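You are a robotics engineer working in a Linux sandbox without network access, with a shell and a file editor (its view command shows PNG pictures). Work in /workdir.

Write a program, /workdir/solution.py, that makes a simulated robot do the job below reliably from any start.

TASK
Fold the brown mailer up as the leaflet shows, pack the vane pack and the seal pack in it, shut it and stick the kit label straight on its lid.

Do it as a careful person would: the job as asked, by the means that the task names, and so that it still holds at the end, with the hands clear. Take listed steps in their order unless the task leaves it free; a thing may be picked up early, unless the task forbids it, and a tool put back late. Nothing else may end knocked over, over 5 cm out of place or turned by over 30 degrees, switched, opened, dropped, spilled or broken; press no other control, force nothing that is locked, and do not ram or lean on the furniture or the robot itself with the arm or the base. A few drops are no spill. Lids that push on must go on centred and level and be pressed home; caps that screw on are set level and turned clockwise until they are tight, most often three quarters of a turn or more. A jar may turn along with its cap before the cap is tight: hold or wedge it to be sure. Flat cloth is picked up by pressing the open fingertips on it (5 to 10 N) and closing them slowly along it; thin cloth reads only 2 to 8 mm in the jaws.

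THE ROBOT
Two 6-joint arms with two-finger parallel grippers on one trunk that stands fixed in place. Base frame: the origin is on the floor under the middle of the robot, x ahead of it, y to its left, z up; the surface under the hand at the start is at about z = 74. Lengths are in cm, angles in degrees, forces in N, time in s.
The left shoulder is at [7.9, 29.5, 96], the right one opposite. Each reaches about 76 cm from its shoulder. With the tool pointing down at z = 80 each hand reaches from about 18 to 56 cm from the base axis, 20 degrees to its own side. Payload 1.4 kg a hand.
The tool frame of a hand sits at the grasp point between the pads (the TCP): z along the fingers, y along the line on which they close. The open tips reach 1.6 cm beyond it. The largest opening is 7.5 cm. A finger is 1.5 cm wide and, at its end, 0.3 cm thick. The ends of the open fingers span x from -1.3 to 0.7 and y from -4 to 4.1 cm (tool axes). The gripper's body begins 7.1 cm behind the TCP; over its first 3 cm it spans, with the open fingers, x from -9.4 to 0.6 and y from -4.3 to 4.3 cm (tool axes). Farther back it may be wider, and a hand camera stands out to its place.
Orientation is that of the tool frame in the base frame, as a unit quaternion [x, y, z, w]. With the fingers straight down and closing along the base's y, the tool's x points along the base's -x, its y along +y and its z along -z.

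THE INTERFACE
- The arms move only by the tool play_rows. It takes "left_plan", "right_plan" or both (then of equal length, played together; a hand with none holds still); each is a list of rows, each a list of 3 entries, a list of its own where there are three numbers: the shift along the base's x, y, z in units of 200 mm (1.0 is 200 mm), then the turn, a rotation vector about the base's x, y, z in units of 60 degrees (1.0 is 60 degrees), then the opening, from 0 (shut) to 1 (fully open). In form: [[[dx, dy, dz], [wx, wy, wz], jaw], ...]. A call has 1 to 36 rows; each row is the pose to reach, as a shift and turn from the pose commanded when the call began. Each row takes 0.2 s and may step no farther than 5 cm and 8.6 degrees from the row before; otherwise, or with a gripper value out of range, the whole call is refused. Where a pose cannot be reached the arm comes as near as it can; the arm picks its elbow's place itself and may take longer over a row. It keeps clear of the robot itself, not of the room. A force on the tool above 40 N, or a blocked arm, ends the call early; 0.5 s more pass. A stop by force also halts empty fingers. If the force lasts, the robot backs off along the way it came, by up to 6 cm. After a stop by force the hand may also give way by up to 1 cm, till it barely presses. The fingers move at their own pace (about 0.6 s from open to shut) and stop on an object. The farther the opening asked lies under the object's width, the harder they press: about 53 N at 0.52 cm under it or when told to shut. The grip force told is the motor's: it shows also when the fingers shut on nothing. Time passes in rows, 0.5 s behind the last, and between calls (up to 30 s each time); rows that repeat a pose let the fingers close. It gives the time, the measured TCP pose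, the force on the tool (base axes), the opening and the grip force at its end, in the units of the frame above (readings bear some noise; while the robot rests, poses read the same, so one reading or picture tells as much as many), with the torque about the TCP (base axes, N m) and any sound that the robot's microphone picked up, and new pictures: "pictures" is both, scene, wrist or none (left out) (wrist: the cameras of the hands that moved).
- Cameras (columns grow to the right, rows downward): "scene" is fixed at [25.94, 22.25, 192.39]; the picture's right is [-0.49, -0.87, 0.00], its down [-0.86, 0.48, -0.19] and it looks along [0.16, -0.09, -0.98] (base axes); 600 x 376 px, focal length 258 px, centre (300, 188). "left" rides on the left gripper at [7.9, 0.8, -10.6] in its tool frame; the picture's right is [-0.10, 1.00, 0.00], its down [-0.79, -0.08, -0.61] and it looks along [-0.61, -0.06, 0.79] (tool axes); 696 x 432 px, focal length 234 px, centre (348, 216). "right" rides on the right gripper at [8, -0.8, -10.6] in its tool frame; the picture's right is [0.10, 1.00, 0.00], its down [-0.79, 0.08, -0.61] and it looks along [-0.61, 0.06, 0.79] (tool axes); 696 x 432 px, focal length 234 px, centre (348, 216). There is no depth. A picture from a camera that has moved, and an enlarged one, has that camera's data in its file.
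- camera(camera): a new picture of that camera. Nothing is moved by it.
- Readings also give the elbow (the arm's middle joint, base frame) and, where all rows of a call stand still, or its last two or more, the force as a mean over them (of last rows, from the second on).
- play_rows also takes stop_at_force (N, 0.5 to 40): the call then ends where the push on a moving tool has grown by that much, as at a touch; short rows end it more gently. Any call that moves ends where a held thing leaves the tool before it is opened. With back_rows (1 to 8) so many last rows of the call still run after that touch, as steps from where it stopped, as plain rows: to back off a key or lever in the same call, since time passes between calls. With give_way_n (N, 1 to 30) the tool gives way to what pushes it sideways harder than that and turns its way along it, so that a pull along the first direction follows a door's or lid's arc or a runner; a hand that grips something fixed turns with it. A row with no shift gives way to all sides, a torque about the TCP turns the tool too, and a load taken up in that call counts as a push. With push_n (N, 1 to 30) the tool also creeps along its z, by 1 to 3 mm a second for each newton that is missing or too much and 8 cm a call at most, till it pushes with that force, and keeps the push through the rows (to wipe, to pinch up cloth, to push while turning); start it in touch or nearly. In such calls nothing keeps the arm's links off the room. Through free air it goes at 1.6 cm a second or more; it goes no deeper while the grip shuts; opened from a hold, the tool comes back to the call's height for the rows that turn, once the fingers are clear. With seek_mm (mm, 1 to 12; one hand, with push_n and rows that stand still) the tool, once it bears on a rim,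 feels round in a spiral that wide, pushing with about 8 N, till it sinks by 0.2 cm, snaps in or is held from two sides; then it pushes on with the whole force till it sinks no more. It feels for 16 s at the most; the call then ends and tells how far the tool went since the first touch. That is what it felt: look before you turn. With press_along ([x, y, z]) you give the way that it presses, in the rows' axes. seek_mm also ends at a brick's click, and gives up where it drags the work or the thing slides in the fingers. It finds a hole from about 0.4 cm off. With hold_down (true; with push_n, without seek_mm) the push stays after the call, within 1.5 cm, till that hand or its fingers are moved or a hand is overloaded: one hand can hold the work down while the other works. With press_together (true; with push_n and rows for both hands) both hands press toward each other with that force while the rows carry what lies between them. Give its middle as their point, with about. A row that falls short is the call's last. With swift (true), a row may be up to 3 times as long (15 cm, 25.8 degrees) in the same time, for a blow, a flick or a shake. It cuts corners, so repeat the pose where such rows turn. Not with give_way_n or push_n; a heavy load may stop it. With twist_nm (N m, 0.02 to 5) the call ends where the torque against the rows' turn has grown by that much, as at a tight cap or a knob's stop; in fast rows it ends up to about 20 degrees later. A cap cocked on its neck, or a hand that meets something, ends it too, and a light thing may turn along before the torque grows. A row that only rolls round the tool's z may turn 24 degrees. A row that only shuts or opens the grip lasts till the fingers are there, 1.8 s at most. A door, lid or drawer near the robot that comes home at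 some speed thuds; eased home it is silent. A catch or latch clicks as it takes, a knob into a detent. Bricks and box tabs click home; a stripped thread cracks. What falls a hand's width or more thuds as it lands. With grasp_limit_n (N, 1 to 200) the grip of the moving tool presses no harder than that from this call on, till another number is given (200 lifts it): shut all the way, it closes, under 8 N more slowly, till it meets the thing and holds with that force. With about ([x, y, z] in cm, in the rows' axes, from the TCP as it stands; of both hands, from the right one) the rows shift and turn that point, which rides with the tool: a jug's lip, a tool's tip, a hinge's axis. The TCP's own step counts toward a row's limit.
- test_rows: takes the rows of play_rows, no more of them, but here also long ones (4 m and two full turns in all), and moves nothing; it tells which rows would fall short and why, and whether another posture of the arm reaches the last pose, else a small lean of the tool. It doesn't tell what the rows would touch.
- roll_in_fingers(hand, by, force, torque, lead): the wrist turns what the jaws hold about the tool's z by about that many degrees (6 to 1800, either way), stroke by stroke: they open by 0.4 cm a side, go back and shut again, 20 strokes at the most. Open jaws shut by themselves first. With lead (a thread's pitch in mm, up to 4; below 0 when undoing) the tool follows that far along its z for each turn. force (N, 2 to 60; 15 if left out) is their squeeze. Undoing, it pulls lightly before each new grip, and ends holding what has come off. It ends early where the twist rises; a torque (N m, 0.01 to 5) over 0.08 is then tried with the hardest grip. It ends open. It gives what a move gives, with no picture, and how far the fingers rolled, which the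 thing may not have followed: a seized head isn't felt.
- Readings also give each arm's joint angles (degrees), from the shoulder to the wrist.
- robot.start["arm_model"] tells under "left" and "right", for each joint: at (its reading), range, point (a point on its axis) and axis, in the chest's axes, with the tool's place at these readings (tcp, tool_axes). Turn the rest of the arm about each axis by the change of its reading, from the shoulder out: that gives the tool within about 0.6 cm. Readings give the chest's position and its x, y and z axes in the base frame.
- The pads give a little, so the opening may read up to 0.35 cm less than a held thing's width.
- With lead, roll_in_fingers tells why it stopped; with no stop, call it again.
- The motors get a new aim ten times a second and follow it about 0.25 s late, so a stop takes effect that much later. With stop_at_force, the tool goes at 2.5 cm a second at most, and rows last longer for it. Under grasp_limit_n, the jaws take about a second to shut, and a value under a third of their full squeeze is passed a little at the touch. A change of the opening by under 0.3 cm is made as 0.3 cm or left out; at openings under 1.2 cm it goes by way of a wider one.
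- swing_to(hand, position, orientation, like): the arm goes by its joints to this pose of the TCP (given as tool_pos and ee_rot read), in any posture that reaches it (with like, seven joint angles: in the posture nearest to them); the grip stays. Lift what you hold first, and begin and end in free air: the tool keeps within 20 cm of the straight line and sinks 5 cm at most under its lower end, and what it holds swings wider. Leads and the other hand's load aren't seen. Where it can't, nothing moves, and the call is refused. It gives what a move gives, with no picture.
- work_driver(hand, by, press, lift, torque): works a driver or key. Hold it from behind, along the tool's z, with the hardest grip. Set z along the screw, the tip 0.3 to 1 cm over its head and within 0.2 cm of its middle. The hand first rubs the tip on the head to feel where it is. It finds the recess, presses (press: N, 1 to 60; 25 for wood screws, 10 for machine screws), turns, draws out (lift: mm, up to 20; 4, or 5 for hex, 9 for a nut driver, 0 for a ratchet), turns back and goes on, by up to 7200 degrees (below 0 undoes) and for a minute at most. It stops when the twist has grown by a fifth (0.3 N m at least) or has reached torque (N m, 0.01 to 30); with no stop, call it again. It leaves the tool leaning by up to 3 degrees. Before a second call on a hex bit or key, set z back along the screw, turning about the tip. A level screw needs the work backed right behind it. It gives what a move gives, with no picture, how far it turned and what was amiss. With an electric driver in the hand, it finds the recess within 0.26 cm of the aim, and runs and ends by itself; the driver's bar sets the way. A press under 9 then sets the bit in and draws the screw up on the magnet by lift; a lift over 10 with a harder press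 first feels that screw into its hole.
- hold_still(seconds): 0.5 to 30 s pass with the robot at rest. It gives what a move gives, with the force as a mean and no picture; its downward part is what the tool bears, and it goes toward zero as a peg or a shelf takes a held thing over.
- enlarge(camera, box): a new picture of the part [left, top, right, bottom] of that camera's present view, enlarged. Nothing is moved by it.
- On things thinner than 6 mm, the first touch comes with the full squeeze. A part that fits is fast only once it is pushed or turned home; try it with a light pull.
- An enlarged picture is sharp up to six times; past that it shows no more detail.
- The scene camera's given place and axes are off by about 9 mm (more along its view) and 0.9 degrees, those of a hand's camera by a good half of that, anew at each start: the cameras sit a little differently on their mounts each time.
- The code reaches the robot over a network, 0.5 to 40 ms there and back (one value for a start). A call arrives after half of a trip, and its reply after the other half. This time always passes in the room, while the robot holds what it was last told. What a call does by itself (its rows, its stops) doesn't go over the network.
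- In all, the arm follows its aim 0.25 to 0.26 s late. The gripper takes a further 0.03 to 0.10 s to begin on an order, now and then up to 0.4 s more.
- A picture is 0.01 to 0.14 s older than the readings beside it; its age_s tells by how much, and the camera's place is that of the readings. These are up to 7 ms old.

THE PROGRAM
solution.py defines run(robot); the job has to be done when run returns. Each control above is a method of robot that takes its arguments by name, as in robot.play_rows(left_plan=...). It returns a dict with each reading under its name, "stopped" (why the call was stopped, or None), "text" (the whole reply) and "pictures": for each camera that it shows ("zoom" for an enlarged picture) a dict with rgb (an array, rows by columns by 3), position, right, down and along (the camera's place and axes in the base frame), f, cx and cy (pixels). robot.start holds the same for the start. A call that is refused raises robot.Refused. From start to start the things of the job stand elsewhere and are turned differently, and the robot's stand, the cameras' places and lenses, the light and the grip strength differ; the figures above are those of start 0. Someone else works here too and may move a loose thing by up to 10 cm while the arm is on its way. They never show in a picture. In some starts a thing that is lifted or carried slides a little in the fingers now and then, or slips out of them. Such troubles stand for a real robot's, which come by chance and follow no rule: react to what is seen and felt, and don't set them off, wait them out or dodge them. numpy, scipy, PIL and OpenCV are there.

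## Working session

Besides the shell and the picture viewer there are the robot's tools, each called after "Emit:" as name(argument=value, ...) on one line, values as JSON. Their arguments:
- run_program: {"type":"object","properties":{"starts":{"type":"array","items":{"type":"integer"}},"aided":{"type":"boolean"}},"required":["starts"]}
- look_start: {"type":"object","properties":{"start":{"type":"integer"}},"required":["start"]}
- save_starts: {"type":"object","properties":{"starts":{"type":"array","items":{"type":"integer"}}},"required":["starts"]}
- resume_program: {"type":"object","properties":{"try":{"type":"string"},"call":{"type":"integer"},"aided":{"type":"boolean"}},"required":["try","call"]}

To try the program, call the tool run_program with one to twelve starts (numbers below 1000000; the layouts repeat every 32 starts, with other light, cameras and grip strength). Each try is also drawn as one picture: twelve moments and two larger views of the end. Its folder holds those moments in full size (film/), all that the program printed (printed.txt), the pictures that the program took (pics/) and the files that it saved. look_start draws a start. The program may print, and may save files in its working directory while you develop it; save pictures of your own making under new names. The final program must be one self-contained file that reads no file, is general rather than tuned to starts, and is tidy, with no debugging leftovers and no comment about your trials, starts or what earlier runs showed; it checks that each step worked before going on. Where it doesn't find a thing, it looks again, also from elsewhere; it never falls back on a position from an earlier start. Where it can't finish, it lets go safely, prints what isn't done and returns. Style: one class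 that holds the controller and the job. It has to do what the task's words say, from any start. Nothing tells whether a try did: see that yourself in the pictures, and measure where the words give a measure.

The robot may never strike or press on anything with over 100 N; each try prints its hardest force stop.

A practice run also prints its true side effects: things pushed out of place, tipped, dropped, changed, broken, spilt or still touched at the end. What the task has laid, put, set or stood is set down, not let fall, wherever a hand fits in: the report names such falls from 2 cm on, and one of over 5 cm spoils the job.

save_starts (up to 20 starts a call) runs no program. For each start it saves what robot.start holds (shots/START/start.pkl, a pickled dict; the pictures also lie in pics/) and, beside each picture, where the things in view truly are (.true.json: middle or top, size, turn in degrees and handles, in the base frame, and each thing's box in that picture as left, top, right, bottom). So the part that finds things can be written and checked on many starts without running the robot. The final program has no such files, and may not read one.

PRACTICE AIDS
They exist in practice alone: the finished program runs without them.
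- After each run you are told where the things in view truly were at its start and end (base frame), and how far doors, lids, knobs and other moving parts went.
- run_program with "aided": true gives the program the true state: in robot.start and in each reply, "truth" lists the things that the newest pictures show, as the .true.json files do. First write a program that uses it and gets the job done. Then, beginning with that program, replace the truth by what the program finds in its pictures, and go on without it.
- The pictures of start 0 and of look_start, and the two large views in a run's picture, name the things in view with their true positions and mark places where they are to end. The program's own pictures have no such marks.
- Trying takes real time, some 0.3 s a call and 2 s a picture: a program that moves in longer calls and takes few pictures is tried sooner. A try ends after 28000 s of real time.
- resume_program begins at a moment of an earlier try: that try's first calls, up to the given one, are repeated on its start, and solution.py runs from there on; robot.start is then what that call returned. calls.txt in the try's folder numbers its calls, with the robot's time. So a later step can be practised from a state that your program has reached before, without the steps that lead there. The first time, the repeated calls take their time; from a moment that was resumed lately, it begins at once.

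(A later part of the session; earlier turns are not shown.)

```bash
cd /workdir; cat src/c_vision.py src/d_things.py
```

```text
    # ------------------------------------------------------------------ cameras

    def picture(self, camera, around=None, width=60.0):
        """A new picture; with `around`, an enlarged one of the scene that spans `width` cm about that point."""
        if camera in HANDS:
            self.wait(0.5)
        if around is None:
            return self.prepared(camera, self.robot.camera(camera=camera)['pictures'][camera])
        picture = self.overview = self.overview or self.picture('scene')
        size = np.array(picture['rgb'].shape[1::-1])
        (middle,), (depth,) = self.project(picture, [around])
        half = size / 2 * np.clip(picture['f'] * width / depth / size[1], 1 / 6, 1)
        middle = np.clip(middle, half, size - half)
        reply = self.robot.enlarge(camera=camera, box=[int(round(v)) for v in (*middle - half, *middle + half)])
        return self.prepared(camera, reply['pictures']['zoom'])

    def prepared(self, camera, picture):
        """The picture with what the fits need: its source, the hand's reading, and how brown it is."""
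        colour = cv2.GaussianBlur(picture['rgb'].astype(np.float32), (0, 0), 0.8)
        return dict(picture, camera=camera, colour=colour, light=colour.mean(2),
                    brown=colour[..., 0] - self.table_tint * colour[..., 2],
                    hand=self.read_pose(camera) if camera in HANDS else None)

    def camera_pose(self, picture):
        """The corrected place and axes (right, down, along) of the camera that took a picture."""
        place = np.array(picture['position'], float)
        axes = np.column_stack([picture['right'], picture['down'], picture['along']])
        error = self.model[picture['camera']][-6:]
        if picture['hand']:
            hand, (read_point, read_axes) = picture['camera'], picture['hand']
            point, true_axes = self.true_pose(hand, self.inverse(hand, read_point, read_axes))
            place, axes = point + true_axes @ read_axes.T @ (place - read_point), true_axes @ read_axes.T @ axes
        return place + axes @ error[:3], axes @ turn(*error[3:] + self.model.get(picture.get('tilt'), 0))

    def project(self, picture, points, camera=None):
        """The pixels and depths of points."""
        place, axes = camera or self.camera_pose(picture)
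        local = (np.asarray(points, float) - place) @ axes
        depth = local[..., 2]
        return local[..., :2] / np.maximum(depth, 0.5)[..., None] * picture['f'] + (picture['cx'], picture['cy']), depth

    @staticmethod
    def sample(image, pixels):
        return map_coordinates(image, [pixels[..., 1] - 0.5, pixels[..., 0] - 0.5], order=1, mode='nearest')

    def top_view(self, picture, corner, size, scale, height=0.0):
        """The picture laid on a plane: rows run along x and columns along y, `scale` to the cm.

        `height` is that of a level plane over the table, or a function of x and y.
        """
        x, y = np.meshgrid(*(corner[i] + np.arange(int(size[i] * scale)) / scale for i in (0, 1)), indexing='ij')
        z = height(x, y) if callable(height) else np.full_like(x, height)
        pixels, depth = self.project(picture, np.stack([x, y, TABLE + z], -1))
        pixels = np.where(depth[..., None] > 1, pixels - 0.5, -9).astype(np.float32)
        return cv2.remap(picture['colour'], pixels[..., 0], pixels[..., 1], cv2.INTER_LINEAR)

    # ------------------------------------------------------------------ the model of the mailer

    @staticmethod
    def edge_samples():
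        """Points along the edges of all panels, with the edges' directions and the panels' numbers."""
        points, directions, owners = [], [], []
        for number, panel in enumerate(PANELS.values()):
            corners = np.array([(x, y, 0.0) for x, y in panel.outline])
            for start, end in zip(corners, np.roll(corners, -1, 0)):
                length = np.linalg.norm(end - start)
                for along in np.arange(0.4, length - 0.3, 0.6):
                    points.append(start + (end - start) * along / length)
                    directions.append((end - start) / length)
                    owners.append(number)
        return np.array(points), np.array(directions), np.array(owners)

    @staticmethod
    def surface_samples():
        """Points all over the panels, with the panels' numbers."""
        grid = np.stack(np.meshgrid(np.arange(-23.2, 23.3, 1.16), np.arange(-12.4, 30.4, 1.18)), -1).reshape(-1, 2)
        samples = [(x, y, CARD / 2, number) for number, panel in enumerate(PANELS.values()) for x, y in grid
                   if cv2.pointPolygonTest(np.float32(panel.outline), (x, y), False) >= 0]
        return np.array(samples)[:, :3], np.array(samples)[:, 3].astype(int)

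    def panel_frames(self):
        """For each panel the rotation and the shift that take it from the flat blank to its place."""
        frames = {}
        for name, panel in PANELS.items():
            if panel.parent is None:
                frames[name] = self.box_frame()[::-1]
                continue
            axes, shift = frames[panel.parent]
            fold = turn(*self.model[name][0] * np.array([panel.outward[1], -panel.outward[0], 0]))
            crease = np.array([*panel.crease, CARD / 2])
            frames[name] = axes @ fold, shift + axes @ (crease - fold @ crease)
        return np.array([frame[0] for frame in frames.values()]), np.array([frame[1] for frame in frames.values()])

    @staticmethod
    def placed(frames, points, owners):
        return np.einsum('nij,nj->ni', frames[0][owners], points) + frames[1][owners]

    def faces(self):
        """Points round both faces of each panel, in the base frame."""
        axes, shifts = self.panel_frames()
        return (RIMS @ axes.transpose(0, 2, 1) + shifts[:, None]).reshape(-1, *RIMS.shape[2:])

    def silhouette(self, picture, camera=None):
        """The part of a picture that the model covers."""
        mask = np.zeros(picture['light'].shape, np.uint8)
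        pixels, depths = self.project(picture, self.faces(), camera)
        for rim, ahead in zip(np.round((pixels - 0.5) * 8).astype(np.int32), depths > 1):
            if ahead.any():
                cv2.fillPoly(mask, [rim[ahead]], 1, shift=3)
        return mask

    def outline_matches(self, picture, reach):
        """Points of the model's silhouette, each with the nearest edge from brown to not brown within `reach` cm."""
        points, directions, owners = self.edges
        frames, camera, mask = self.panel_frames(), self.camera_pose(picture), self.silhouette(picture)
        under, over, ahead = (self.project(picture, self.placed(frames, points + shift, owners), camera)
                              for shift in (0, CARD * UP, 0.05 * directions))
        normal = (ahead[0] - under[0])[:, ::-1] * (1, -1)
        normal /= np.linalg.norm(normal, axis=1, keepdims=True) + 1e-9
        middle, thick = (under[0] + over[0]) / 2, ((over[0] - under[0]) * normal).sum(1)
        probe = normal * (2.5 + np.abs(thick) / 2)[:, None]
        outward = self.sample(mask, middle - probe).astype(int) - self.sample(mask, middle + probe)
        size = np.array(mask.shape[::-1])
        keep = (outward != 0) & (under[1] > 2) & (middle > 4).all(1) & (middle < size - 4).all(1)
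        upper = (thick * outward > 0)[keep, None]
        normal, depth = (normal * outward[:, None])[keep], under[1][keep]
        pixels = np.where(upper, over[0][keep], under[0][keep])
        scale = picture['f'] / depth
        steps = np.linspace(-1, 1, 41) * np.clip(reach * scale, 2.5, 60)[:, None]
        line = pixels[:, None] + steps[..., None] * normal[:, None]
        gap = normal[:, None] * np.maximum(1.5, steps[:, -1:] / 12)[..., None]
        inside, outside = self.sample(picture['brown'], line - gap), self.sample(picture['brown'], line + gap)
        light = self.sample(picture['light'], line + 2 * gap)
        drop = (inside - outside) * (outside < 0.6 * inside) * (light > 0.3 * np.median(picture['light']))
        best = (drop * (1 - 0.4 * np.linspace(-1, 1, 41) ** 2)).argmax(1)
        peak = drop[np.arange(len(best)), best]
        weight = np.maximum(drop - 0.6 * peak[:, None], 0) * (np.abs(np.arange(41) - best[:, None]) < 12) + 1e-9
        offset = (weight * steps).sum(1) / weight.sum(1)
        found = peak > 9
        return dict(points=(points[keep] + upper * CARD * UP)[found], owners=owners[keep][found],
                    seen=(pixels + offset[:, None] * normal)[found], normal=normal[found], scale=scale[found])

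    def fit(self, pictures, free, reaches):
        """Adjust the parts of the model named in `free`, each with its spread, to the outlines in the pictures."""
        spread = np.concatenate([np.broadcast_to(value, self.model[name].shape) for name, value in free.items()])
        prior = np.concatenate([self.model[name] for name in free])
        cuts = np.cumsum([len(self.model[name]) for name in free])[:-1]

        def misses(change):
            self.model.update(zip(free, np.split(prior + change * spread, cuts)))
            frames = self.panel_frames()
            return np.concatenate([
                ((self.project(picture, self.placed(frames, match['points'], match['owners']))[0] - match['seen'])
                 * match['normal']).sum(1) / match['scale'] for picture, match in zip(pictures, matches)])

        change = np.zeros(len(prior))
        for reach in reaches:
            matches = [self.outline_matches(picture, reach) for picture in pictures]
            miss = misses(change)
            slopes = np.column_stack([misses(change + nudge) - miss for nudge in 1e-3 * np.eye(len(prior))]) / 1e-3
            step = np.zeros(len(prior))
            for tolerance in reach * np.array([0.6, 0.4, 0.3, 0.2, 0.2, 0.2]):
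                weight = (1 + ((miss + slopes @ step) / tolerance) ** 2) ** -1.5 / (0.25 + 0.3 * reach) ** 2
                step = -np.linalg.solve(slopes.T @ (slopes * weight[:, None]) + np.eye(len(prior)),
                                        slopes.T @ (weight * miss) + change)
            change += step
            misses(change)

    def search_box(self, picture, yaws):
        """Put the model, folded as it is, where it covers the brown of a scene picture best; return the share."""
        corner, size = np.array([-10, -70]), (110, 140)
        votes = self.votes(self.top_view(picture, corner, size, 1))
        camera, (x, y, _) = self.camera_pose(picture)[0], self.model['box']
        results = []
        for yaw in yaws:
            self.model['box'] = np.array([x, y, yaw])
            mask = np.zeros((73, 73), np.uint8)
            for corners in self.faces():
                shadow = camera + (corners - camera) * (camera[2] - TABLE) / (camera[2] - corners[:, 2:])
                cv2.fillPoly(mask, [np.round((shadow[:, 1::-1] - (y, x) + 36) * 8).astype(np.int32)], 1, shift=3)
            template = 2.0 * mask - cv2.dilate(mask, np.ones((5, 5), np.uint8))
            scores = cv2.matchTemplate(np.pad(votes, 36), template.astype(np.float32), cv2.TM_CCORR)
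            best = np.unravel_index(scores.argmax(), scores.shape)
            results.append((scores.max() / np.abs(template).sum(), *(corner + best), yaw))
        share, *box = max(results)
        self.model['box'] = np.array(box, float)
        return share

    def find_blank(self):
        """Find the flat blank, and return a scene picture of it."""
        picture = self.picture('scene')
        view = self.top_view(picture, (24, -50), (44, 110), 1).reshape(-1, 3)
        view = view[view.mean(1) > np.median(view.mean(1))]
        self.table_tint = float(np.median(view[:, 0] / view[:, 2]))
        self.check(any(self.search_box(self.picture(camera), range(-180, 180, 4)) > 0.45 for camera in ('scene', *HANDS)),
                   'the blank is not to be seen')
        picture = self.picture('scene', self.box_frame()[0] + self.box_frame()[1] @ (0, 7, 0), 62)
        self.fit([picture], {'box': (3, 3, 5)}, (2.5, 1.2, 0.6))
        return picture

    def calibrate(self):
        """Estimate the errors of both arms and all cameras from pictures of the blank; return whether it lay still."""
        arm = np.r_[1, 1.5, 2, 4, 2, 2, [0.7] * 3, [0.4] * 3, [0.4] * 3]
        free = {'box': 3, 'scene': np.r_[0.6, 0.6, 1.0, [0.6] * 3], 'left': arm, 'right': arm}
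        self.model.update(box=np.array([40.0, 0, 0]), scene=np.zeros(6), left=np.zeros(15), right=np.zeros(15))
        pictures = [self.find_blank()]
        middle = self.box_frame()[0] + self.box_frame()[1] @ (0, 5, 0)
        x, y = np.clip(middle[:2], (34, -6), (40, 6))
        for ahead, aside, height, roll, lean in ((-6, 17, 24, -25, (0, 0)), (-3, 13, 14, -85, (0, 0)),
                                                 (0, 12, 13, 0, (0, 40)), (4, 13, 13, -20, (-30, 10)),
                                                 (-2, 13, 14, 45, (0, 0)), (-2, 20, 13, -60, (5, -15))):
            self.travel(**{hand: self.pose((x + ahead, y + side * aside, TABLE + height),
                                           tool_axes(side * roll, (lean[0], side * lean[1])), 1.0)
                           for hand, side in SIDE.items()})
            pictures += [self.picture(hand) for hand in HANDS]
            if len(pictures) == 3:
                self.fit(pictures, free, (5, 4, 3, 2, 1, 0.5))
        self.fit(pictures, free, (2, 1.2, 0.8, 0.5, 0.3))
        self.park()
        self.fit(pictures[:1], {'box': (2, 2, 5)}, (1.0, 0.5))
        before = self.model['box']
        self.locate(self.picture('scene', middle, 62))
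        return np.linalg.norm((self.model['box'] - before) * (1, 1, 0.3)) < 0.6

    def votes(self, colour):
        """1 where an image is brown, -1 where it is clearly not, and 0 where it is too dark to tell."""
        light = colour.mean(2)
        brown = colour[..., 0] - self.table_tint * colour[..., 2] > 0.16 * light + 3
        return np.where(brown, 1, -1.0 * (light > 0.5 * np.median(light))).astype(np.float32)

    def pixels_per_cm(self, picture):
        return picture['f'] / np.linalg.norm(self.camera_pose(picture)[0] - self.box_frame()[0] - 5 * UP)

    def judge(self, pictures):
        """A function that tells how many cm2 more of brown than of other things the model covers in the pictures."""
        views = []
        for picture in pictures:
            votes, scale = self.votes(picture['colour']), self.pixels_per_cm(picture)
            doubt = np.ones((2 * round((0.7 if picture['hand'] else 0.3) * scale) + 1,) * 2, np.uint8)
            sure = cv2.erode(votes, doubt) == cv2.dilate(votes, doubt)
            views.append((picture, self.camera_pose(picture), votes * sure / np.float32(scale ** 2)))
        return lambda: sum(cv2.mean(votes, mask)[0] * cv2.countNonZero(mask) for votes, mask in
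                           ((votes, self.silhouette(picture, camera)) for picture, camera, votes in views))

    def search_panels(self, agreement):
        """Turn the loose panel that explains the pictures clearly better at another angle; return whether one does."""
        options = [(agreement() + 4, '', 0)]
        for name in (name for name, spread in self.spread.items() if spread > 1):
            old = self.angle(name)
            for angle in (angle for angle in range(-50, 131, 10) if abs(angle - old) > 7):
                self.model[name][0] = angle
                if self.faces()[..., 2].min() > TABLE - 0.7:
                    options.append((agreement() - 0.06 * abs(angle - old), name, angle))
            self.model[name][0] = old
        _, name, angle = max(options)
        if name:
            print('scan', name, self.angle(name).round(), angle, round(max(options)[0] - options[0][0], 1))  # debug
            self.creased(name, angle)
        return bool(name)

    def locate(self, picture):
        """Fit the box's place to a scene picture, also if it is far from where it should be."""
        agreement, options = self.judge([picture]), []
        for bonus in (8, 0):
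            if not bonus:
                self.search_box(picture, self.model['box'][2] + np.arange(-48, 49, 4))
            self.fit([picture], {'box': (2, 2, 5)}, (2.5, 1.2, 0.6))
            options.append((agreement() + bonus, *self.model['box']))
        self.model['box'] = np.array(max(options)[1:])

    def look(self):
        """Park the hands, and find from above and from both sides where the mailer is and how it is folded."""
        if self.rehearsal is not None:
            return
        self.park()
        middle = self.box_frame()[0]
        pictures = [self.picture('scene', middle, 66)]
        pictures += [dict(self.picture(hand), tilt=hand + ' parked') for hand in HANDS]
        if self.adrift:
            self.sent, self.adrift = {hand: self.read_pose(hand) for hand in HANDS}, False
        free = {'box': (2, 2, 5), 'left parked': 0.4, 'right parked': 0.4}
        for rounds_left in range(5, -1, -1):
            self.locate(pictures[0])
            self.fit(pictures, self.spread | free, (1.5, 1.0, 0.5, 0.3))
            if not rounds_left or not self.search_panels(self.judge(pictures)):
                break
        self.last_look = middle, (self.votes(pictures[0]['colour']) > 0) | self.silhouette(pictures[0])
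        self.pictures = pictures  # debug

    def has_moved(self):
        """Whether brown shows where there was none at the last look; each look is compared only once."""
        if self.rehearsal is not None or not self.last_look:
            return False
        (middle, brown), self.last_look = self.last_look, None
        picture = self.picture('scene', middle, 66)
        scale = self.pixels_per_cm(picture)
        stray = (self.votes(picture['colour']) > 0) & (distance_transform_edt(brown == 0) > 0.6 * scale)
        stray = cv2.morphologyEx(stray.astype(np.uint8), cv2.MORPH_OPEN, np.ones((3, 3), np.uint8))
        print('stray', round(stray.sum() / scale ** 2, 1))  # debug
        return stray.sum() > 8 * scale ** 2

    def approach(self, **ends):
        """Travel to poses at the mailer, and make sure that it is still where it was."""
        self.travel(**ends)
        self.check(not self.has_moved(), 'the mailer has been moved')

    # ------------------------------------------------------------------ the other things

    def find_rectangle(self, picture, around, span, size, shade):
        """The (x, y, yaw) of the rectangle whose four edges show best in a `shade` of the picture, and how well.

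        `size` is its length, width and height over the table; `span` is the side of the square searched.
        """
        middle, yaws = np.array(around[:2], float), np.arange(0, 180, 5)
        for scale, side in ((2.5, span + size[0]), (10, 1.3 * size[0] + 2)):
            corner = middle - side / 2
            view = shade(self.top_view(picture, corner, (side, side), scale, size[2]))
            view = cv2.morphologyEx(view, cv2.MORPH_CLOSE, np.ones((2 * int(0.25 * scale) + 3,) * 2, np.uint8))
            view = cv2.GaussianBlur(view, (0, 0), max(0.8, 0.12 * scale))
            slopes = np.stack(np.gradient(view), -1) * scale
            slopes /= np.hypot(np.linalg.norm(slopes, axis=2, keepdims=True), 0.25)
            half = int(0.7 * size[0] * scale)
            results = []
            for yaw in yaws:
                edges = []
                for quarter in range(4):
                    normal, along = polar(yaw + 90 * quarter), polar(yaw + 90 * quarter + 90)
                    ends = [half + scale * (normal * size[quarter % 2] / 2 + along * end * size[1 - quarter % 2])
                            for end in (-0.42, 0.42)]
                    line = np.zeros((2 * half + 1,) * 2, np.uint8)
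                    cv2.line(line, *(np.round(end[::-1] * 16).astype(int) for end in ends), 255, 1, cv2.LINE_AA, 4)
                    inward = -slopes @ normal - 0.5 * np.abs(slopes @ along)
                    edges.append(cv2.filter2D(inward, -1, line / line.sum()))
                scores = (np.min(edges, 0) + np.mean(edges, 0)) / 2
                best = np.unravel_index(scores.argmax(), scores.shape)
                results.append((scores.max(), *(corner + np.array(best) / scale), yaw))
            score, x, y, yaw = max(results)
            middle, yaws = np.array([x, y]), yaw + np.arange(-5, 5.1, 0.5)
        return np.array([x, y, yaw]), score

    @staticmethod
    def whiteness(view):
        return np.log(view[..., 0] + 20)

    @staticmethod
    def blueness(view):
        return np.clip((view[..., 2] - view[..., 0]) / 150, 0.1, None)

    def spot(self, name, picture, around, span):
        """Note where a pack or the label lies, if it shows in the picture; return whether it does."""
        shade = self.blueness if name == 'vane pack' else self.whiteness
        place, score = self.find_rectangle(picture, around, span, PACKS.get(name, LABEL), shade)
        if score < 0.5:
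            return False
        if name == 'label':
            view = self.top_view(picture, place[:2] - 11, (22, 22), 1, LABEL[2]).mean(2)
            dark = np.argwhere(view < 0.4 * np.percentile(view, 90)) - 11
            if len(dark) < 30:
                return False
            place[2] = wrap(place[2] + 180 * (dark.mean(0) @ polar(place[2]) < 0))
        self.things[name] = place
        self.map_room()
        return True

    def find(self, name):
        """Find a pack or the label: from above, and if need be with a hand's camera from several places."""
        hand = 'right' if name == 'label' else 'left'
        side = SIDE[hand]
        middle = np.array([44, 28 * side, TABLE])
        if self.spot(name, self.picture('scene', middle, 76), middle, 66):
            return
        for x, y, roll in ((27, 22, 20), (29, 46, -20), (40, 28, 0), (30, 34, 60)):
            self.travel(**{hand: self.pose((x, y * side, TABLE + 22), tool_axes(roll * side, (-10, 0)), 1.0)})
            if any(self.spot(name, picture, middle, 66)
                   for picture in (self.picture('scene', middle, 76), self.picture(hand))):
                return
        raise RuntimeError(f'the {name} is not to be seen')

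    def find_backdrop(self):
        """Mark what stands along the back of the table: all that lies behind the first edge seen there."""
        picture = self.picture('scene')
        masked = dict(picture, colour=self.silhouette(picture).astype(np.float32))
        view, known = (self.top_view(source, ROOM_CORNER, ROOM_SIZE, 1) for source in (picture, masked))
        edges = np.linalg.norm(np.gradient(view, axis=0), axis=2) > 0.07 * np.median(view)
        cells = np.moveaxis(np.indices(ROOM_SIZE[:2]), 0, -1) + ROOM_CORNER[:2]
        edges &= (distance_transform_edt(known < 0.5) > 2.5) & (cells[..., 0] > 56)
        for name, place in self.things.items():
            middle = place[:2] + polar(place[2], 3.3 * (name == 'label'))
            edges &= np.linalg.norm(cells - middle, axis=2) > (7 if name in PACKS else 13)
        edges = cv2.morphologyEx(edges.astype(np.uint8), cv2.MORPH_OPEN, np.ones((1, 3), np.uint8))
        self.backdrop = (np.cumsum(edges, 0) > 0) & (np.abs(cells[..., 1]) < 45)
        self.map_room()

    def map_room(self):
        """Work out, for each cubic centimetre over the table, how far it is from all but the mailer."""
        cells = np.moveaxis(np.indices(ROOM_SIZE), 0, -1) + (*ROOM_CORNER[:2], 0)
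        x, y, z = np.moveaxis(cells, -1, 0)
        taken = self.backdrop[..., None] | ((x <= 7) & (np.abs(y) <= 42) & (z <= 25)) | ((x <= 17) & (np.abs(y) <= 42) & (z >= 6) & (z <= 17))
        for name, place in self.things.items():
            local = (cells - (*place[:2], 0)) @ turn(z=place[2])
            blocks = [(0, PACKS[name])] if name in PACKS else [(0, LABEL), (3.3, FEEDER)]
            for ahead, size in blocks:
                taken |= (np.abs(local - (ahead, 0, 0)) <= np.array(size) * (0.5, 0.5, 1) + 0.3).all(-1)
        self.room = distance_transform_edt(~taken) - distance_transform_edt(taken)

    def room_at(self, points):
        return map_coordinates(self.room, np.moveaxis(points - ROOM_CORNER, -1, 0), order=1, mode='nearest')

    def survey(self):
        """Find all things on the table."""
        self.park()
        self.check(any(self.calibrate() for _ in range(4)), 'the blank does not lie still')
        for name in (*PACKS, 'label'):
            self.find(name)
        self.find_backdrop()

    def forget(self, name):
        """Take a thing off the map of the room, and return where it lay."""
        place = self.things.pop(name)
        self.map_room()
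        return place
```

```bash
cd /workdir; cat src/e_slide.py src/f_packs.py src/j_job.py src/z_run.py
```

```text
    # ------------------------------------------------------------------ sliding the mailer

    def angle(self, name):
        return self.model[name][0]

    def card_points(self, but=()):
        """Points all over the mailer as it stands, but for some of its panels."""
        points, owners = np.vstack([self.surface[0], self.edges[0]]), np.r_[self.surface[1], self.edges[2]]
        wanted = ~np.isin(np.array(list(PANELS))[owners], but)
        return self.placed(self.panel_frames(), points[wanted], owners[wanted])

    def card_room(self, boxes):
        """How far the mailer would be from other things at each of an array of places (x, y, yaw)."""
        local = self.in_box(self.placed(self.panel_frames(), self.edges[0][::3], self.edges[2][::3]))
        flat = (boxes[..., 0] + 1j * boxes[..., 1])[..., None] + \
            np.exp(1j * np.radians(boxes[..., 2:])) * (local[:, 0] + 1j * local[:, 1])
        return self.room_at(np.stack([flat.real, flat.imag, np.broadcast_to(local[:, 2] + TABLE, flat.shape)], -1)).min(-1)

    def next_stop(self, goal):
        """The end of the next straight slide on the best way for the mailer to a goal."""
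        pitch, middle = np.array([2, 2, 7.5]), np.array([8, 16, 0])
        cells = np.moveaxis(np.indices((17, 33, 48)), 0, -1)
        boxes = goal + (cells - middle) * pitch
        remote = np.maximum(np.abs(boxes[..., :2] - (39, 0)) - (5, 9), 0).sum(-1)
        toll = 1 + 6 * np.maximum(2.5 - self.card_room(boxes), 0) ** 2 + (remote / 5) ** 2
        to_go = np.full(toll.shape, np.inf)
        to_go[tuple(middle)] = toll[tuple(middle)]
        cross = np.abs(np.indices((3, 3, 3)) - 1).sum(0) <= 1
        for _ in range(90):
            to_go = np.minimum(to_go, toll + minimum_filter(to_go, footprint=cross, mode='wrap'))
        moves = boxes - self.model['box']
        moves[..., 2] = wrap(moves[..., 2])
        near = np.abs(moves[..., 2]) <= 55
        start = (self.model['box'] - goal) / pitch + middle
        line = start + np.linspace(0.04, 0.96, 12)[:, None, None] * moves[near] / pitch
        effort = map_coordinates(toll, np.moveaxis(line, -1, 0), order=1, mode='grid-wrap').mean(0)
        costs = (to_go - toll / 2)[near] + (0.9 * effort - 0.5) * np.abs(moves[near] / pitch).sum(1)
        return self.model['box'] + moves[near][costs.argmin()]

    def press_poses(self, hand, box):
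        """For spots on the flat card, the easiest way to press there while the box goes to a place.

        Each is (ease, the pose now, the pose at the end).
        """
        origin, axes = self.box_frame()
        height = CARD if self.angle('back') < 12 else LID_TOP
        spots = FLAT_SPOTS[:2 if height > CARD else -2 if self.angle('front') > 8 else None]
        options = []
        for (x, y), way in product(spots, (-1, 1)):
            tip, ways = origin + axes @ (x * way, y, height), []
            home = heading(self.mount[hand] - tip)
            for roll, aside, lean in ((0, -25, 20), (0, -10, 34), (-35, -10, 34), (0, -60, 25), (-35, 30, 25), (35, 30, 25)):
                first = self.pose(tip, tool_axes(roll * SIDE[hand], polar(home + aside * SIDE[hand], lean)))
                shift = self.tip_of(self.carried(first, box)) - tip
                last = self.pose(tip + shift, first.axes, force=6 * shift / (np.linalg.norm(shift) + 0.1))
                ease = min(self.ease(hand, first), self.ease(hand, last), 2 - 0.01 * len(ways))
                ways.append((ease, first, last))
            options.append(max(ways, key=lambda way: way[0]))
        return options

    def press_pair(self, box):
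        """The best two poses, left and right, in which to slide the mailer to a place, and their ease."""
        options = [[(ease, first, [self.balls(hand, pose) for pose in (first, last)])
                    for ease, first, last in self.press_poses(hand, box)] for hand in HANDS]
        pairs = []
        for left_ease, left, left_balls in options[0]:
            for right_ease, right, right_balls in options[1]:
                ease = min(left_ease, right_ease, *(self.gap(*balls) - 1 for balls in zip(left_balls, right_balls)))
                merit = (ease + 3 * min(ease - 0.8, 0) + 0.2 * min(np.linalg.norm(left.point - right.point), 29)
                         - 0.1 * np.linalg.norm((left.point + right.point) / 2 - self.box_frame()[0]))
                pairs.append((merit, dict(left=left, right=right), ease))
        return max(pairs, key=lambda pair: pair[0])[1:]

    def slide(self, goal):
        """Press a fingertip of each hand on the mailer and slide it straight to a place, or part of the way."""
        for share in (1, 0.65, 0.35):
            box = self.model['box'] + share * (goal - self.model['box'])
            firsts, ease = self.press_pair(box)
            if ease > 0.5:
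                break
        self.check(ease > -1, 'the mailer is out of reach')
        self.approach(**{hand: self.shifted(first, 2 * UP) for hand, first in firsts.items()})
        stops, paths = np.linspace(self.model['box'], box, 9), {}
        for hand, first in firsts.items():
            tips = np.array([self.tip_of(self.carried(first, stop)) for stop in stops])
            ways = np.gradient(tips, axis=0)
            ways /= np.maximum(np.linalg.norm(ways, axis=1, keepdims=True), 0.1)
            paths[hand] = [self.pose(tip, first.axes, force=5.5 * way - 6 * UP) for tip, way in zip(tips, ways)]
        self.move(step=0.5, **{hand: [first, first._replace(force=-6 * UP)] for hand, first in firsts.items()})
        self.move(step=1.2, dwell=1, **paths)
        for _ in range(3):
            lacks = {hand: (self.tip_of(path[-1]) - self.fingertip(hand)) * (1, 1, 0) for hand, path in paths.items()}
            print('lacks', *[v[:2] for v in lacks.values()])  # debug
            if max(map(np.linalg.norm, lacks.values())) < 0.5:
                break
            self.move(step=0.6, dwell=1, **{hand: self.goal[hand]._replace(point=self.goal[hand].point + lack.clip(-1, 1))
                                            for hand, lack in lacks.items()})
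        self.move(step=1.2, **{hand: [path[-1]._replace(force=-3 * UP), self.shifted(path[-1], 2 * UP)]
                               for hand, path in paths.items()})
        self.model['box'] = box

    def on_panel(self, name, point):
        """Where a point of the flat blank is now, and the axes of its panel."""
        axes, shift = (frames[list(PANELS).index(name)] for frames in self.panel_frames())
        return shift + axes @ point, axes

    def carrying_grips(self, name, stops):
        """The grips on the front wall or the flap, each with its hand and the least ease on the way to each stop."""
        card, here = KDTree(self.in_box(self.card_points(but=[name]))), self.model['box']

        def ease(hand, grip, box, back):
            pose = self.carried(self.shifted(grip, -back * grip.axes[:, 2]), box)
            centres, radii = self.balls(hand, pose)
            room = card.query((centres - (*box[:2], TABLE)) @ turn(z=box[2]))[0] - radii
            return min(self.ease(hand, pose), room.min())

        spots, y = ((-3, 0, 3), -9.8) if name == 'front' else ((0,), 27.2)
        grips = []
        for hand, x, roll, lean in product(HANDS, spots, (0, 180), (0, -25, 25)):
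            tip, axes = self.on_panel(name, (x, y, CARD / 2))
            grip = self.pose(tip, axes @ turn(z=lean) @ turn(x=90 * np.sign(y)) @ turn(z=roll), 0.7)
            eases = [min(ease(hand, grip, box, back) for back in (0, 4.5)) for box in (here, *stops)]
            grips.append((hand, grip, np.minimum.accumulate(eases)[1:]))
        return grips

    def carry(self, goal):
        """Pinch the upright front wall, or else the flap, and take the mailer toward a place."""
        start, stops = self.model['box'], []
        while len(stops) < 12 and np.linalg.norm(wrap(goal - self.model['box'])) > 1:
            stop = self.next_stop(goal)
            stops += list(np.linspace(self.model['box'], stop, 4)[1:])
            self.model['box'] = stop
        self.model['box'] = start
        name = 'front' if self.angle('front') > 70 else 'flap'
        grips = self.carrying_grips(name, stops)
        for least in (1.5, 0.7, 0, -1):
            hand, grip, eases = max(grips, key=lambda grip: (10 + np.minimum(grip[2], 5))[grip[2] > least].sum())
            stops_reached = stops[:(eases > least).sum()]
            if len(stops_reached) >= min(3, len(stops)):
                break
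        print('carry', name, hand, eases)  # debug
        self.check(stops_reached, 'the mailer is out of reach')
        self.approach(**{hand: self.shifted(grip, -4.5 * grip.axes[:, 2]), OTHER[hand]: self.home(OTHER[hand])})
        self.move(**{hand: grip})
        self.pinch(hand, name)
        path = [self.carried(self.goal[hand], stop) for stop in (start, *stops_reached)]
        self.move(step=1.5, dwell=2, **{hand: [self.shifted(pose, 0.7 * UP) for pose in path] + path[-1:]})
        self.model['box'] = stops_reached[-1]
        self.move(dwell=2, **{hand: self.goal[hand]._replace(jaw=0.7)})
        self.withdraw(hand, 4.5)

    def rehearse(self, moves):
        """The (hand, pose) pairs that a function would lead the hands through, without moving them."""
        state, self.rehearsal = deepcopy((self.goal, self.model, self.spread)), []
        moves()
        poses, self.rehearsal = self.rehearsal, None
        self.goal, self.model, self.spread = state
        return poses

    def arrange(self, moves, usual):
        """Slide the mailer to a place near the usual one where it has room and some moves can be made."""
        usual = np.array(usual, float)
        ease_at = self.rater(moves, usual)
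        goal = self.model['box']
        best = ease_at(goal) if abs(wrap(goal[2] - usual[2])) < 22 else -9
        print('here', goal, round(best, 1))  # debug
        if best > 1:
            return
        shifts = np.stack(np.meshgrid(range(-8, 9, 2), range(-10, 29, 2), range(-18, 19, 6)), -1).reshape(-1, 3)
        for place in usual + shifts[np.linalg.norm(shifts * (1, 0.8, 0.4), axis=1).argsort()]:
            ease = ease_at(place, best + 0.3)
            if ease > best + 0.3:
                goal, best = place, ease
            if best > 2:
                break
        print('place', goal, round(best, 1))  # debug
        for count in range(9):
            miss = np.linalg.norm(np.r_[goal[:2] - self.model['box'][:2], 0.35 * wrap(goal[2] - self.model['box'][2])])
            if miss < 1 + 0.8 * count and ease_at(self.model['box']) > min(1, best - 0.5) - 0.1 * count:
                return
            if self.angle('back') < 12 or self.angle('lid') > 80:
                self.slide(self.next_stop(goal))
            else:
                self.carry(goal)
            self.look()
        raise RuntimeError('the mailer does not follow the fingers')

    def creased(self, name, angle, spread=8.0):
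        """Note the angle at which a panel has been left, and how far it may be off."""
        self.model[name][0], self.spread[name] = angle, spread

    def rater(self, moves, usual):
        """A function that tells with what ease some moves can be made at a place; it gives up below `least`."""
        here, self.model['box'] = self.model['box'], usual
        poses = [(hand, self.carried(pose, (0, 0, 0))) for hand, pose in self.rehearse(moves)]
        self.model['box'] = here

        def ease_at(box, least=-9):
            ease, spin = self.card_room(box) - 0.5, turn(z=box[2])
            for index, (hand, pose) in enumerate(poses):
                if ease <= least:
                    poses.insert(0, poses.pop(max(index - 1, 0)))
                    break
                placed = Pose(spin @ pose.point + (*box[:2], 0), spin @ pose.axes, pose.jaw, spin @ pose.force)
                ease = min(ease, self.ease(hand, placed))
            return ease
        return ease_at

    # ------------------------------------------------------------------ the packs

    def pack_pose(self, place, lean, height=0.0):
        """The left hand's pose, open across the width of a pack that lies at (x, y, yaw)."""
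        return self.pose((*place[:2], TABLE + height + 0.5), turn(z=place[2]) @ tool_axes(0, lean), 1.0)

    def pull_nearer(self, name, place):
        """Draw a pack toward the left arm with a fingertip on its top."""
        tip = np.array([*place[:2], TABLE + PACKS[name][2]])
        home = heading(self.mount['left'] - tip)
        axes, pull = tool_axes(home + 180, polar(home, 38)), np.r_[polar(home, 8), 0]
        self.travel(left=self.pose(tip + 2 * UP, axes))
        self.move(step=0.7, left=[self.pose(tip + shift, axes, force=-6 * UP) for shift in (0, pull)]
                  + [self.pose(tip + pull + 3 * UP, axes)])

    def pick_pack(self, name, leans):
        """Grip a pack with one of the leans, the easiest; return that lean."""
        for _ in range(6):
            if name not in self.things:
                self.park('left')
                self.find(name)
            place = self.forget(name)
            grips = [(place + (0, 0, flip), lean) for lean in leans for flip in (0, 180)]
            eases = [min(self.margin('left', self.pack_pose(*grip, height)) for height in (0, 7)) for grip in grips]
            place, lean = grips[np.argmax(np.minimum(eases, 12))]
            if max(eases) < 2:
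                self.pull_nearer(name, place)
                continue
            self.travel(left=self.pack_pose(place, lean, 7))
            self.trim('left')
            if not self.spot(name, self.picture('left'), place, 24):
                continue
            miss = self.things[name] - place
            miss[2] = wrap(miss[2], 180)
            if np.linalg.norm(miss * (1, 1, 0.2)) > 3:
                continue
            self.forget(name)
            grip = self.pack_pose(place + miss, lean)
            self.move(step=1.5, left=[self.shifted(grip, 3 * UP), grip])
            self.move(dwell=4, left=grip._replace(jaw=0.0))
            self.note('gripped', 'left', cam=None)
            if self.holds(name):
                self.put_back = partial(self.set_pack_down, name, grip, 4)
                return lean
            self.move(dwell=2, left=grip)
            self.move(left=self.shifted(grip, 7 * UP))
        raise RuntimeError(f'the {name} cannot be gripped')

    def holds(self, name):
        return abs(self.opening('left') - PACKS[name][1]) < 0.6

    def set_pack_down(self, name, pose, over):
        """Carry the gripped pack to some height over a pose, set it straight down and let go."""
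        pose = pose._replace(jaw=0.0)
        for stage in (partial(self.move, 2, left=self.shifted(self.goal['left'], 4 * UP)),
                      partial(self.travel, 4.0, left=self.shifted(pose, over * UP)),
                      partial(self.move, 1.5, left=self.shifted(pose, 2 * UP)),
                      partial(self.move, 0.6, left=self.shifted(pose, -0.1 * UP))):
            self.check(self.holds(name), f'the {name} has slipped out of the jaws')
            stage()
        loose = pose._replace(jaw=(PACKS[name][1] + 1.2) / JAW_SPAN)
        self.move(dwell=3, left=loose)
        self.put_back = None
        self.move(step=2, left=self.shifted(loose, (over + 2) * UP))

    def put_aside(self, name):
        """Put a pack out of the way, so that the blank has room to be turned."""
        lean = self.pick_pack(name, [(along, across) for across in (0, -8, 8) for along in (0, -15, 15, -30, 30)])
        places = [np.array([x, 54.0, 0]) for x in range(28, 46, 2)]
        place = max(places, key=lambda place: min(self.room_at(np.array([[*place[:2], TABLE]]))[0], 7.5))
        self.set_pack_down(name, self.pack_pose(place, lean), 5)
        self.spot(name, self.picture('left'), place, 24)

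    def is_aside(self, name):
        return name in self.things and self.things[name][1] > 50

    def packed_at(self, name):
        """Where (box x) a pack lies in the mailer, or None; seen from above, all else in there is brown."""
        origin, axes = self.box_frame()
        picture = self.picture('scene', origin, 30)
        cells = np.stack(np.meshgrid(np.arange(-8.6, 8.7, 0.2), np.arange(-5.5, 5.6, 0.2), 2.0), -1).reshape(-1, 3)
        pixels = self.project(picture, origin + cells @ axes.T)[0]
        light = self.sample(picture['light'], pixels)
        tint = self.sample(picture['brown'], pixels) / (light + 10)
        found = tint < -0.3 if name == 'vane pack' else (np.abs(tint) < 0.12) & (light > np.median(light))
        print('packed', name, found.sum() * 0.04, cells[found].mean(0) if found.any() else None)  # debug
        return float(np.median(cells[found, 0])) if found.sum() * 0.2 ** 2 > 10 else None

    def pack(self, name):
        """Lay a pack on the bottom of the mailer, beside the other one; the hand leans away from the lid."""
        def pose():
            origin, axes = self.box_frame()
            return self.pack_pose((*(origin + axes @ (x, -0.3, 0))[:2], self.model['box'][2] + 90), lean, height)

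        other, lean = self.packed_at(next(other for other in PACKS if other != name)), (-27, 0)
        x = 3.6 if other is None else -3 * np.sign(other)
        height = CARD + (1.8 if other is not None and abs(other) < 2.2 else 0)
        self.arrange(lambda: self.move(left=[self.shifted(pose(), 11 * UP), pose()]), FRONT_PLACE)
        self.pick_pack(name, [lean])
        self.check(not self.has_moved(), 'the mailer has been moved')
        self.set_pack_down(name, pose(), 9)

    # ------------------------------------------------------------------ the job

    def back_off(self):
        """After a trouble: put back what is carried, let go of the card and draw both hands clear."""
        put_back, self.put_back = self.put_back, None
        if put_back:
            with suppress(*self.troubles):
                put_back()
        for hand in HANDS:
            with suppress(*self.troubles):
                width = self.opening(hand) + 1.5 * (self.opening(hand) > 0.1)
                self.move(dwell=2, **{hand: self.shifted(self.goal[hand], 0)._replace(jaw=min(width / JAW_SPAN, 1))})
                self.withdraw(hand, 5)

    def achieve(self, what, done, moves, usual=None, tries=4):
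        """Make some moves until a look shows that they have worked; `usual` is the mailer's place for them."""
        self.undone = what
        while not done():
            self.check(tries, 'it has not worked in several tries')
            tries -= 1
            try:
                if usual:
                    self.arrange(moves, usual)
                moves()
            except self.troubles as trouble:
                print(f'Trouble with {what}: {trouble}.')
                self.back_off()
            self.look()

    def clear_packs(self):
        for name in sorted(PACKS, key=lambda name: -self.things[name][1]):
            self.achieve(f'putting the {name} aside', partial(self.is_aside, name), partial(self.put_aside, name))

    def fold_up(self):
        """Make a box of the blank."""
        self.achieve('raising the back wall', lambda: self.angle('back') > 72, self.fold_back, BACK_PLACE, 12)
        self.achieve('raising the front wall', lambda: self.angle('front') > 72, self.raise_front_wall, FRONT_PLACE)
        for hand in HANDS:
            self.achieve(f'turning in the {hand} ears', partial(self.ears_are_in, hand),
                         partial(self.turn_in_ears, hand), FRONT_PLACE)
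            self.achieve(f'locking the {hand} side', partial(self.side_is_locked, hand),
                         partial(self.fold_side, hand), FRONT_PLACE, 6)
            for name in ('front', 'back', *(f'{hand} {part}' for part in ('outer', 'top', 'inner', 'front ear', 'back ear'))):
                self.creased(name, 89.6, 0.3)

    def fill_and_shut(self):
        """Pack both packs, turn the flap and the wings in, and shut the lid."""
        for name in ('vane pack', 'seal pack'):
            self.achieve(f'packing the {name}', lambda: self.packed_at(name) is not None, partial(self.pack, name), tries=6)
        self.achieve('creasing the flap', lambda: self.angle('flap') > 50, self.crease_flap, FLAP_PLACE)
        for hand in HANDS:
            self.achieve(f'turning in the {hand} wing', lambda: self.angle(hand + ' wing') > 84,
                         partial(self.fold_wing, hand), FRONT_PLACE)
        self.achieve('shutting the lid', lambda: self.angle('lid') > 83, partial(self.shut_lid, 'left'), FRONT_PLACE)

    def work(self):
        """Do the whole job, or as much of it as can be done."""
        try:
            self.survey()
            self.clear_packs()
            self.fold_up()
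            self.fill_and_shut()
            self.achieve('sticking the label on', self.is_labelled, self.label_lid)
            self.press_label()
        except self.troubles as trouble:
            print(f'Not done: {self.undone}, and all after it ({trouble}).')
            self.back_off()
        with suppress(*self.troubles):
            self.park()


def run(robot):
    MailerJob(robot).work()
```

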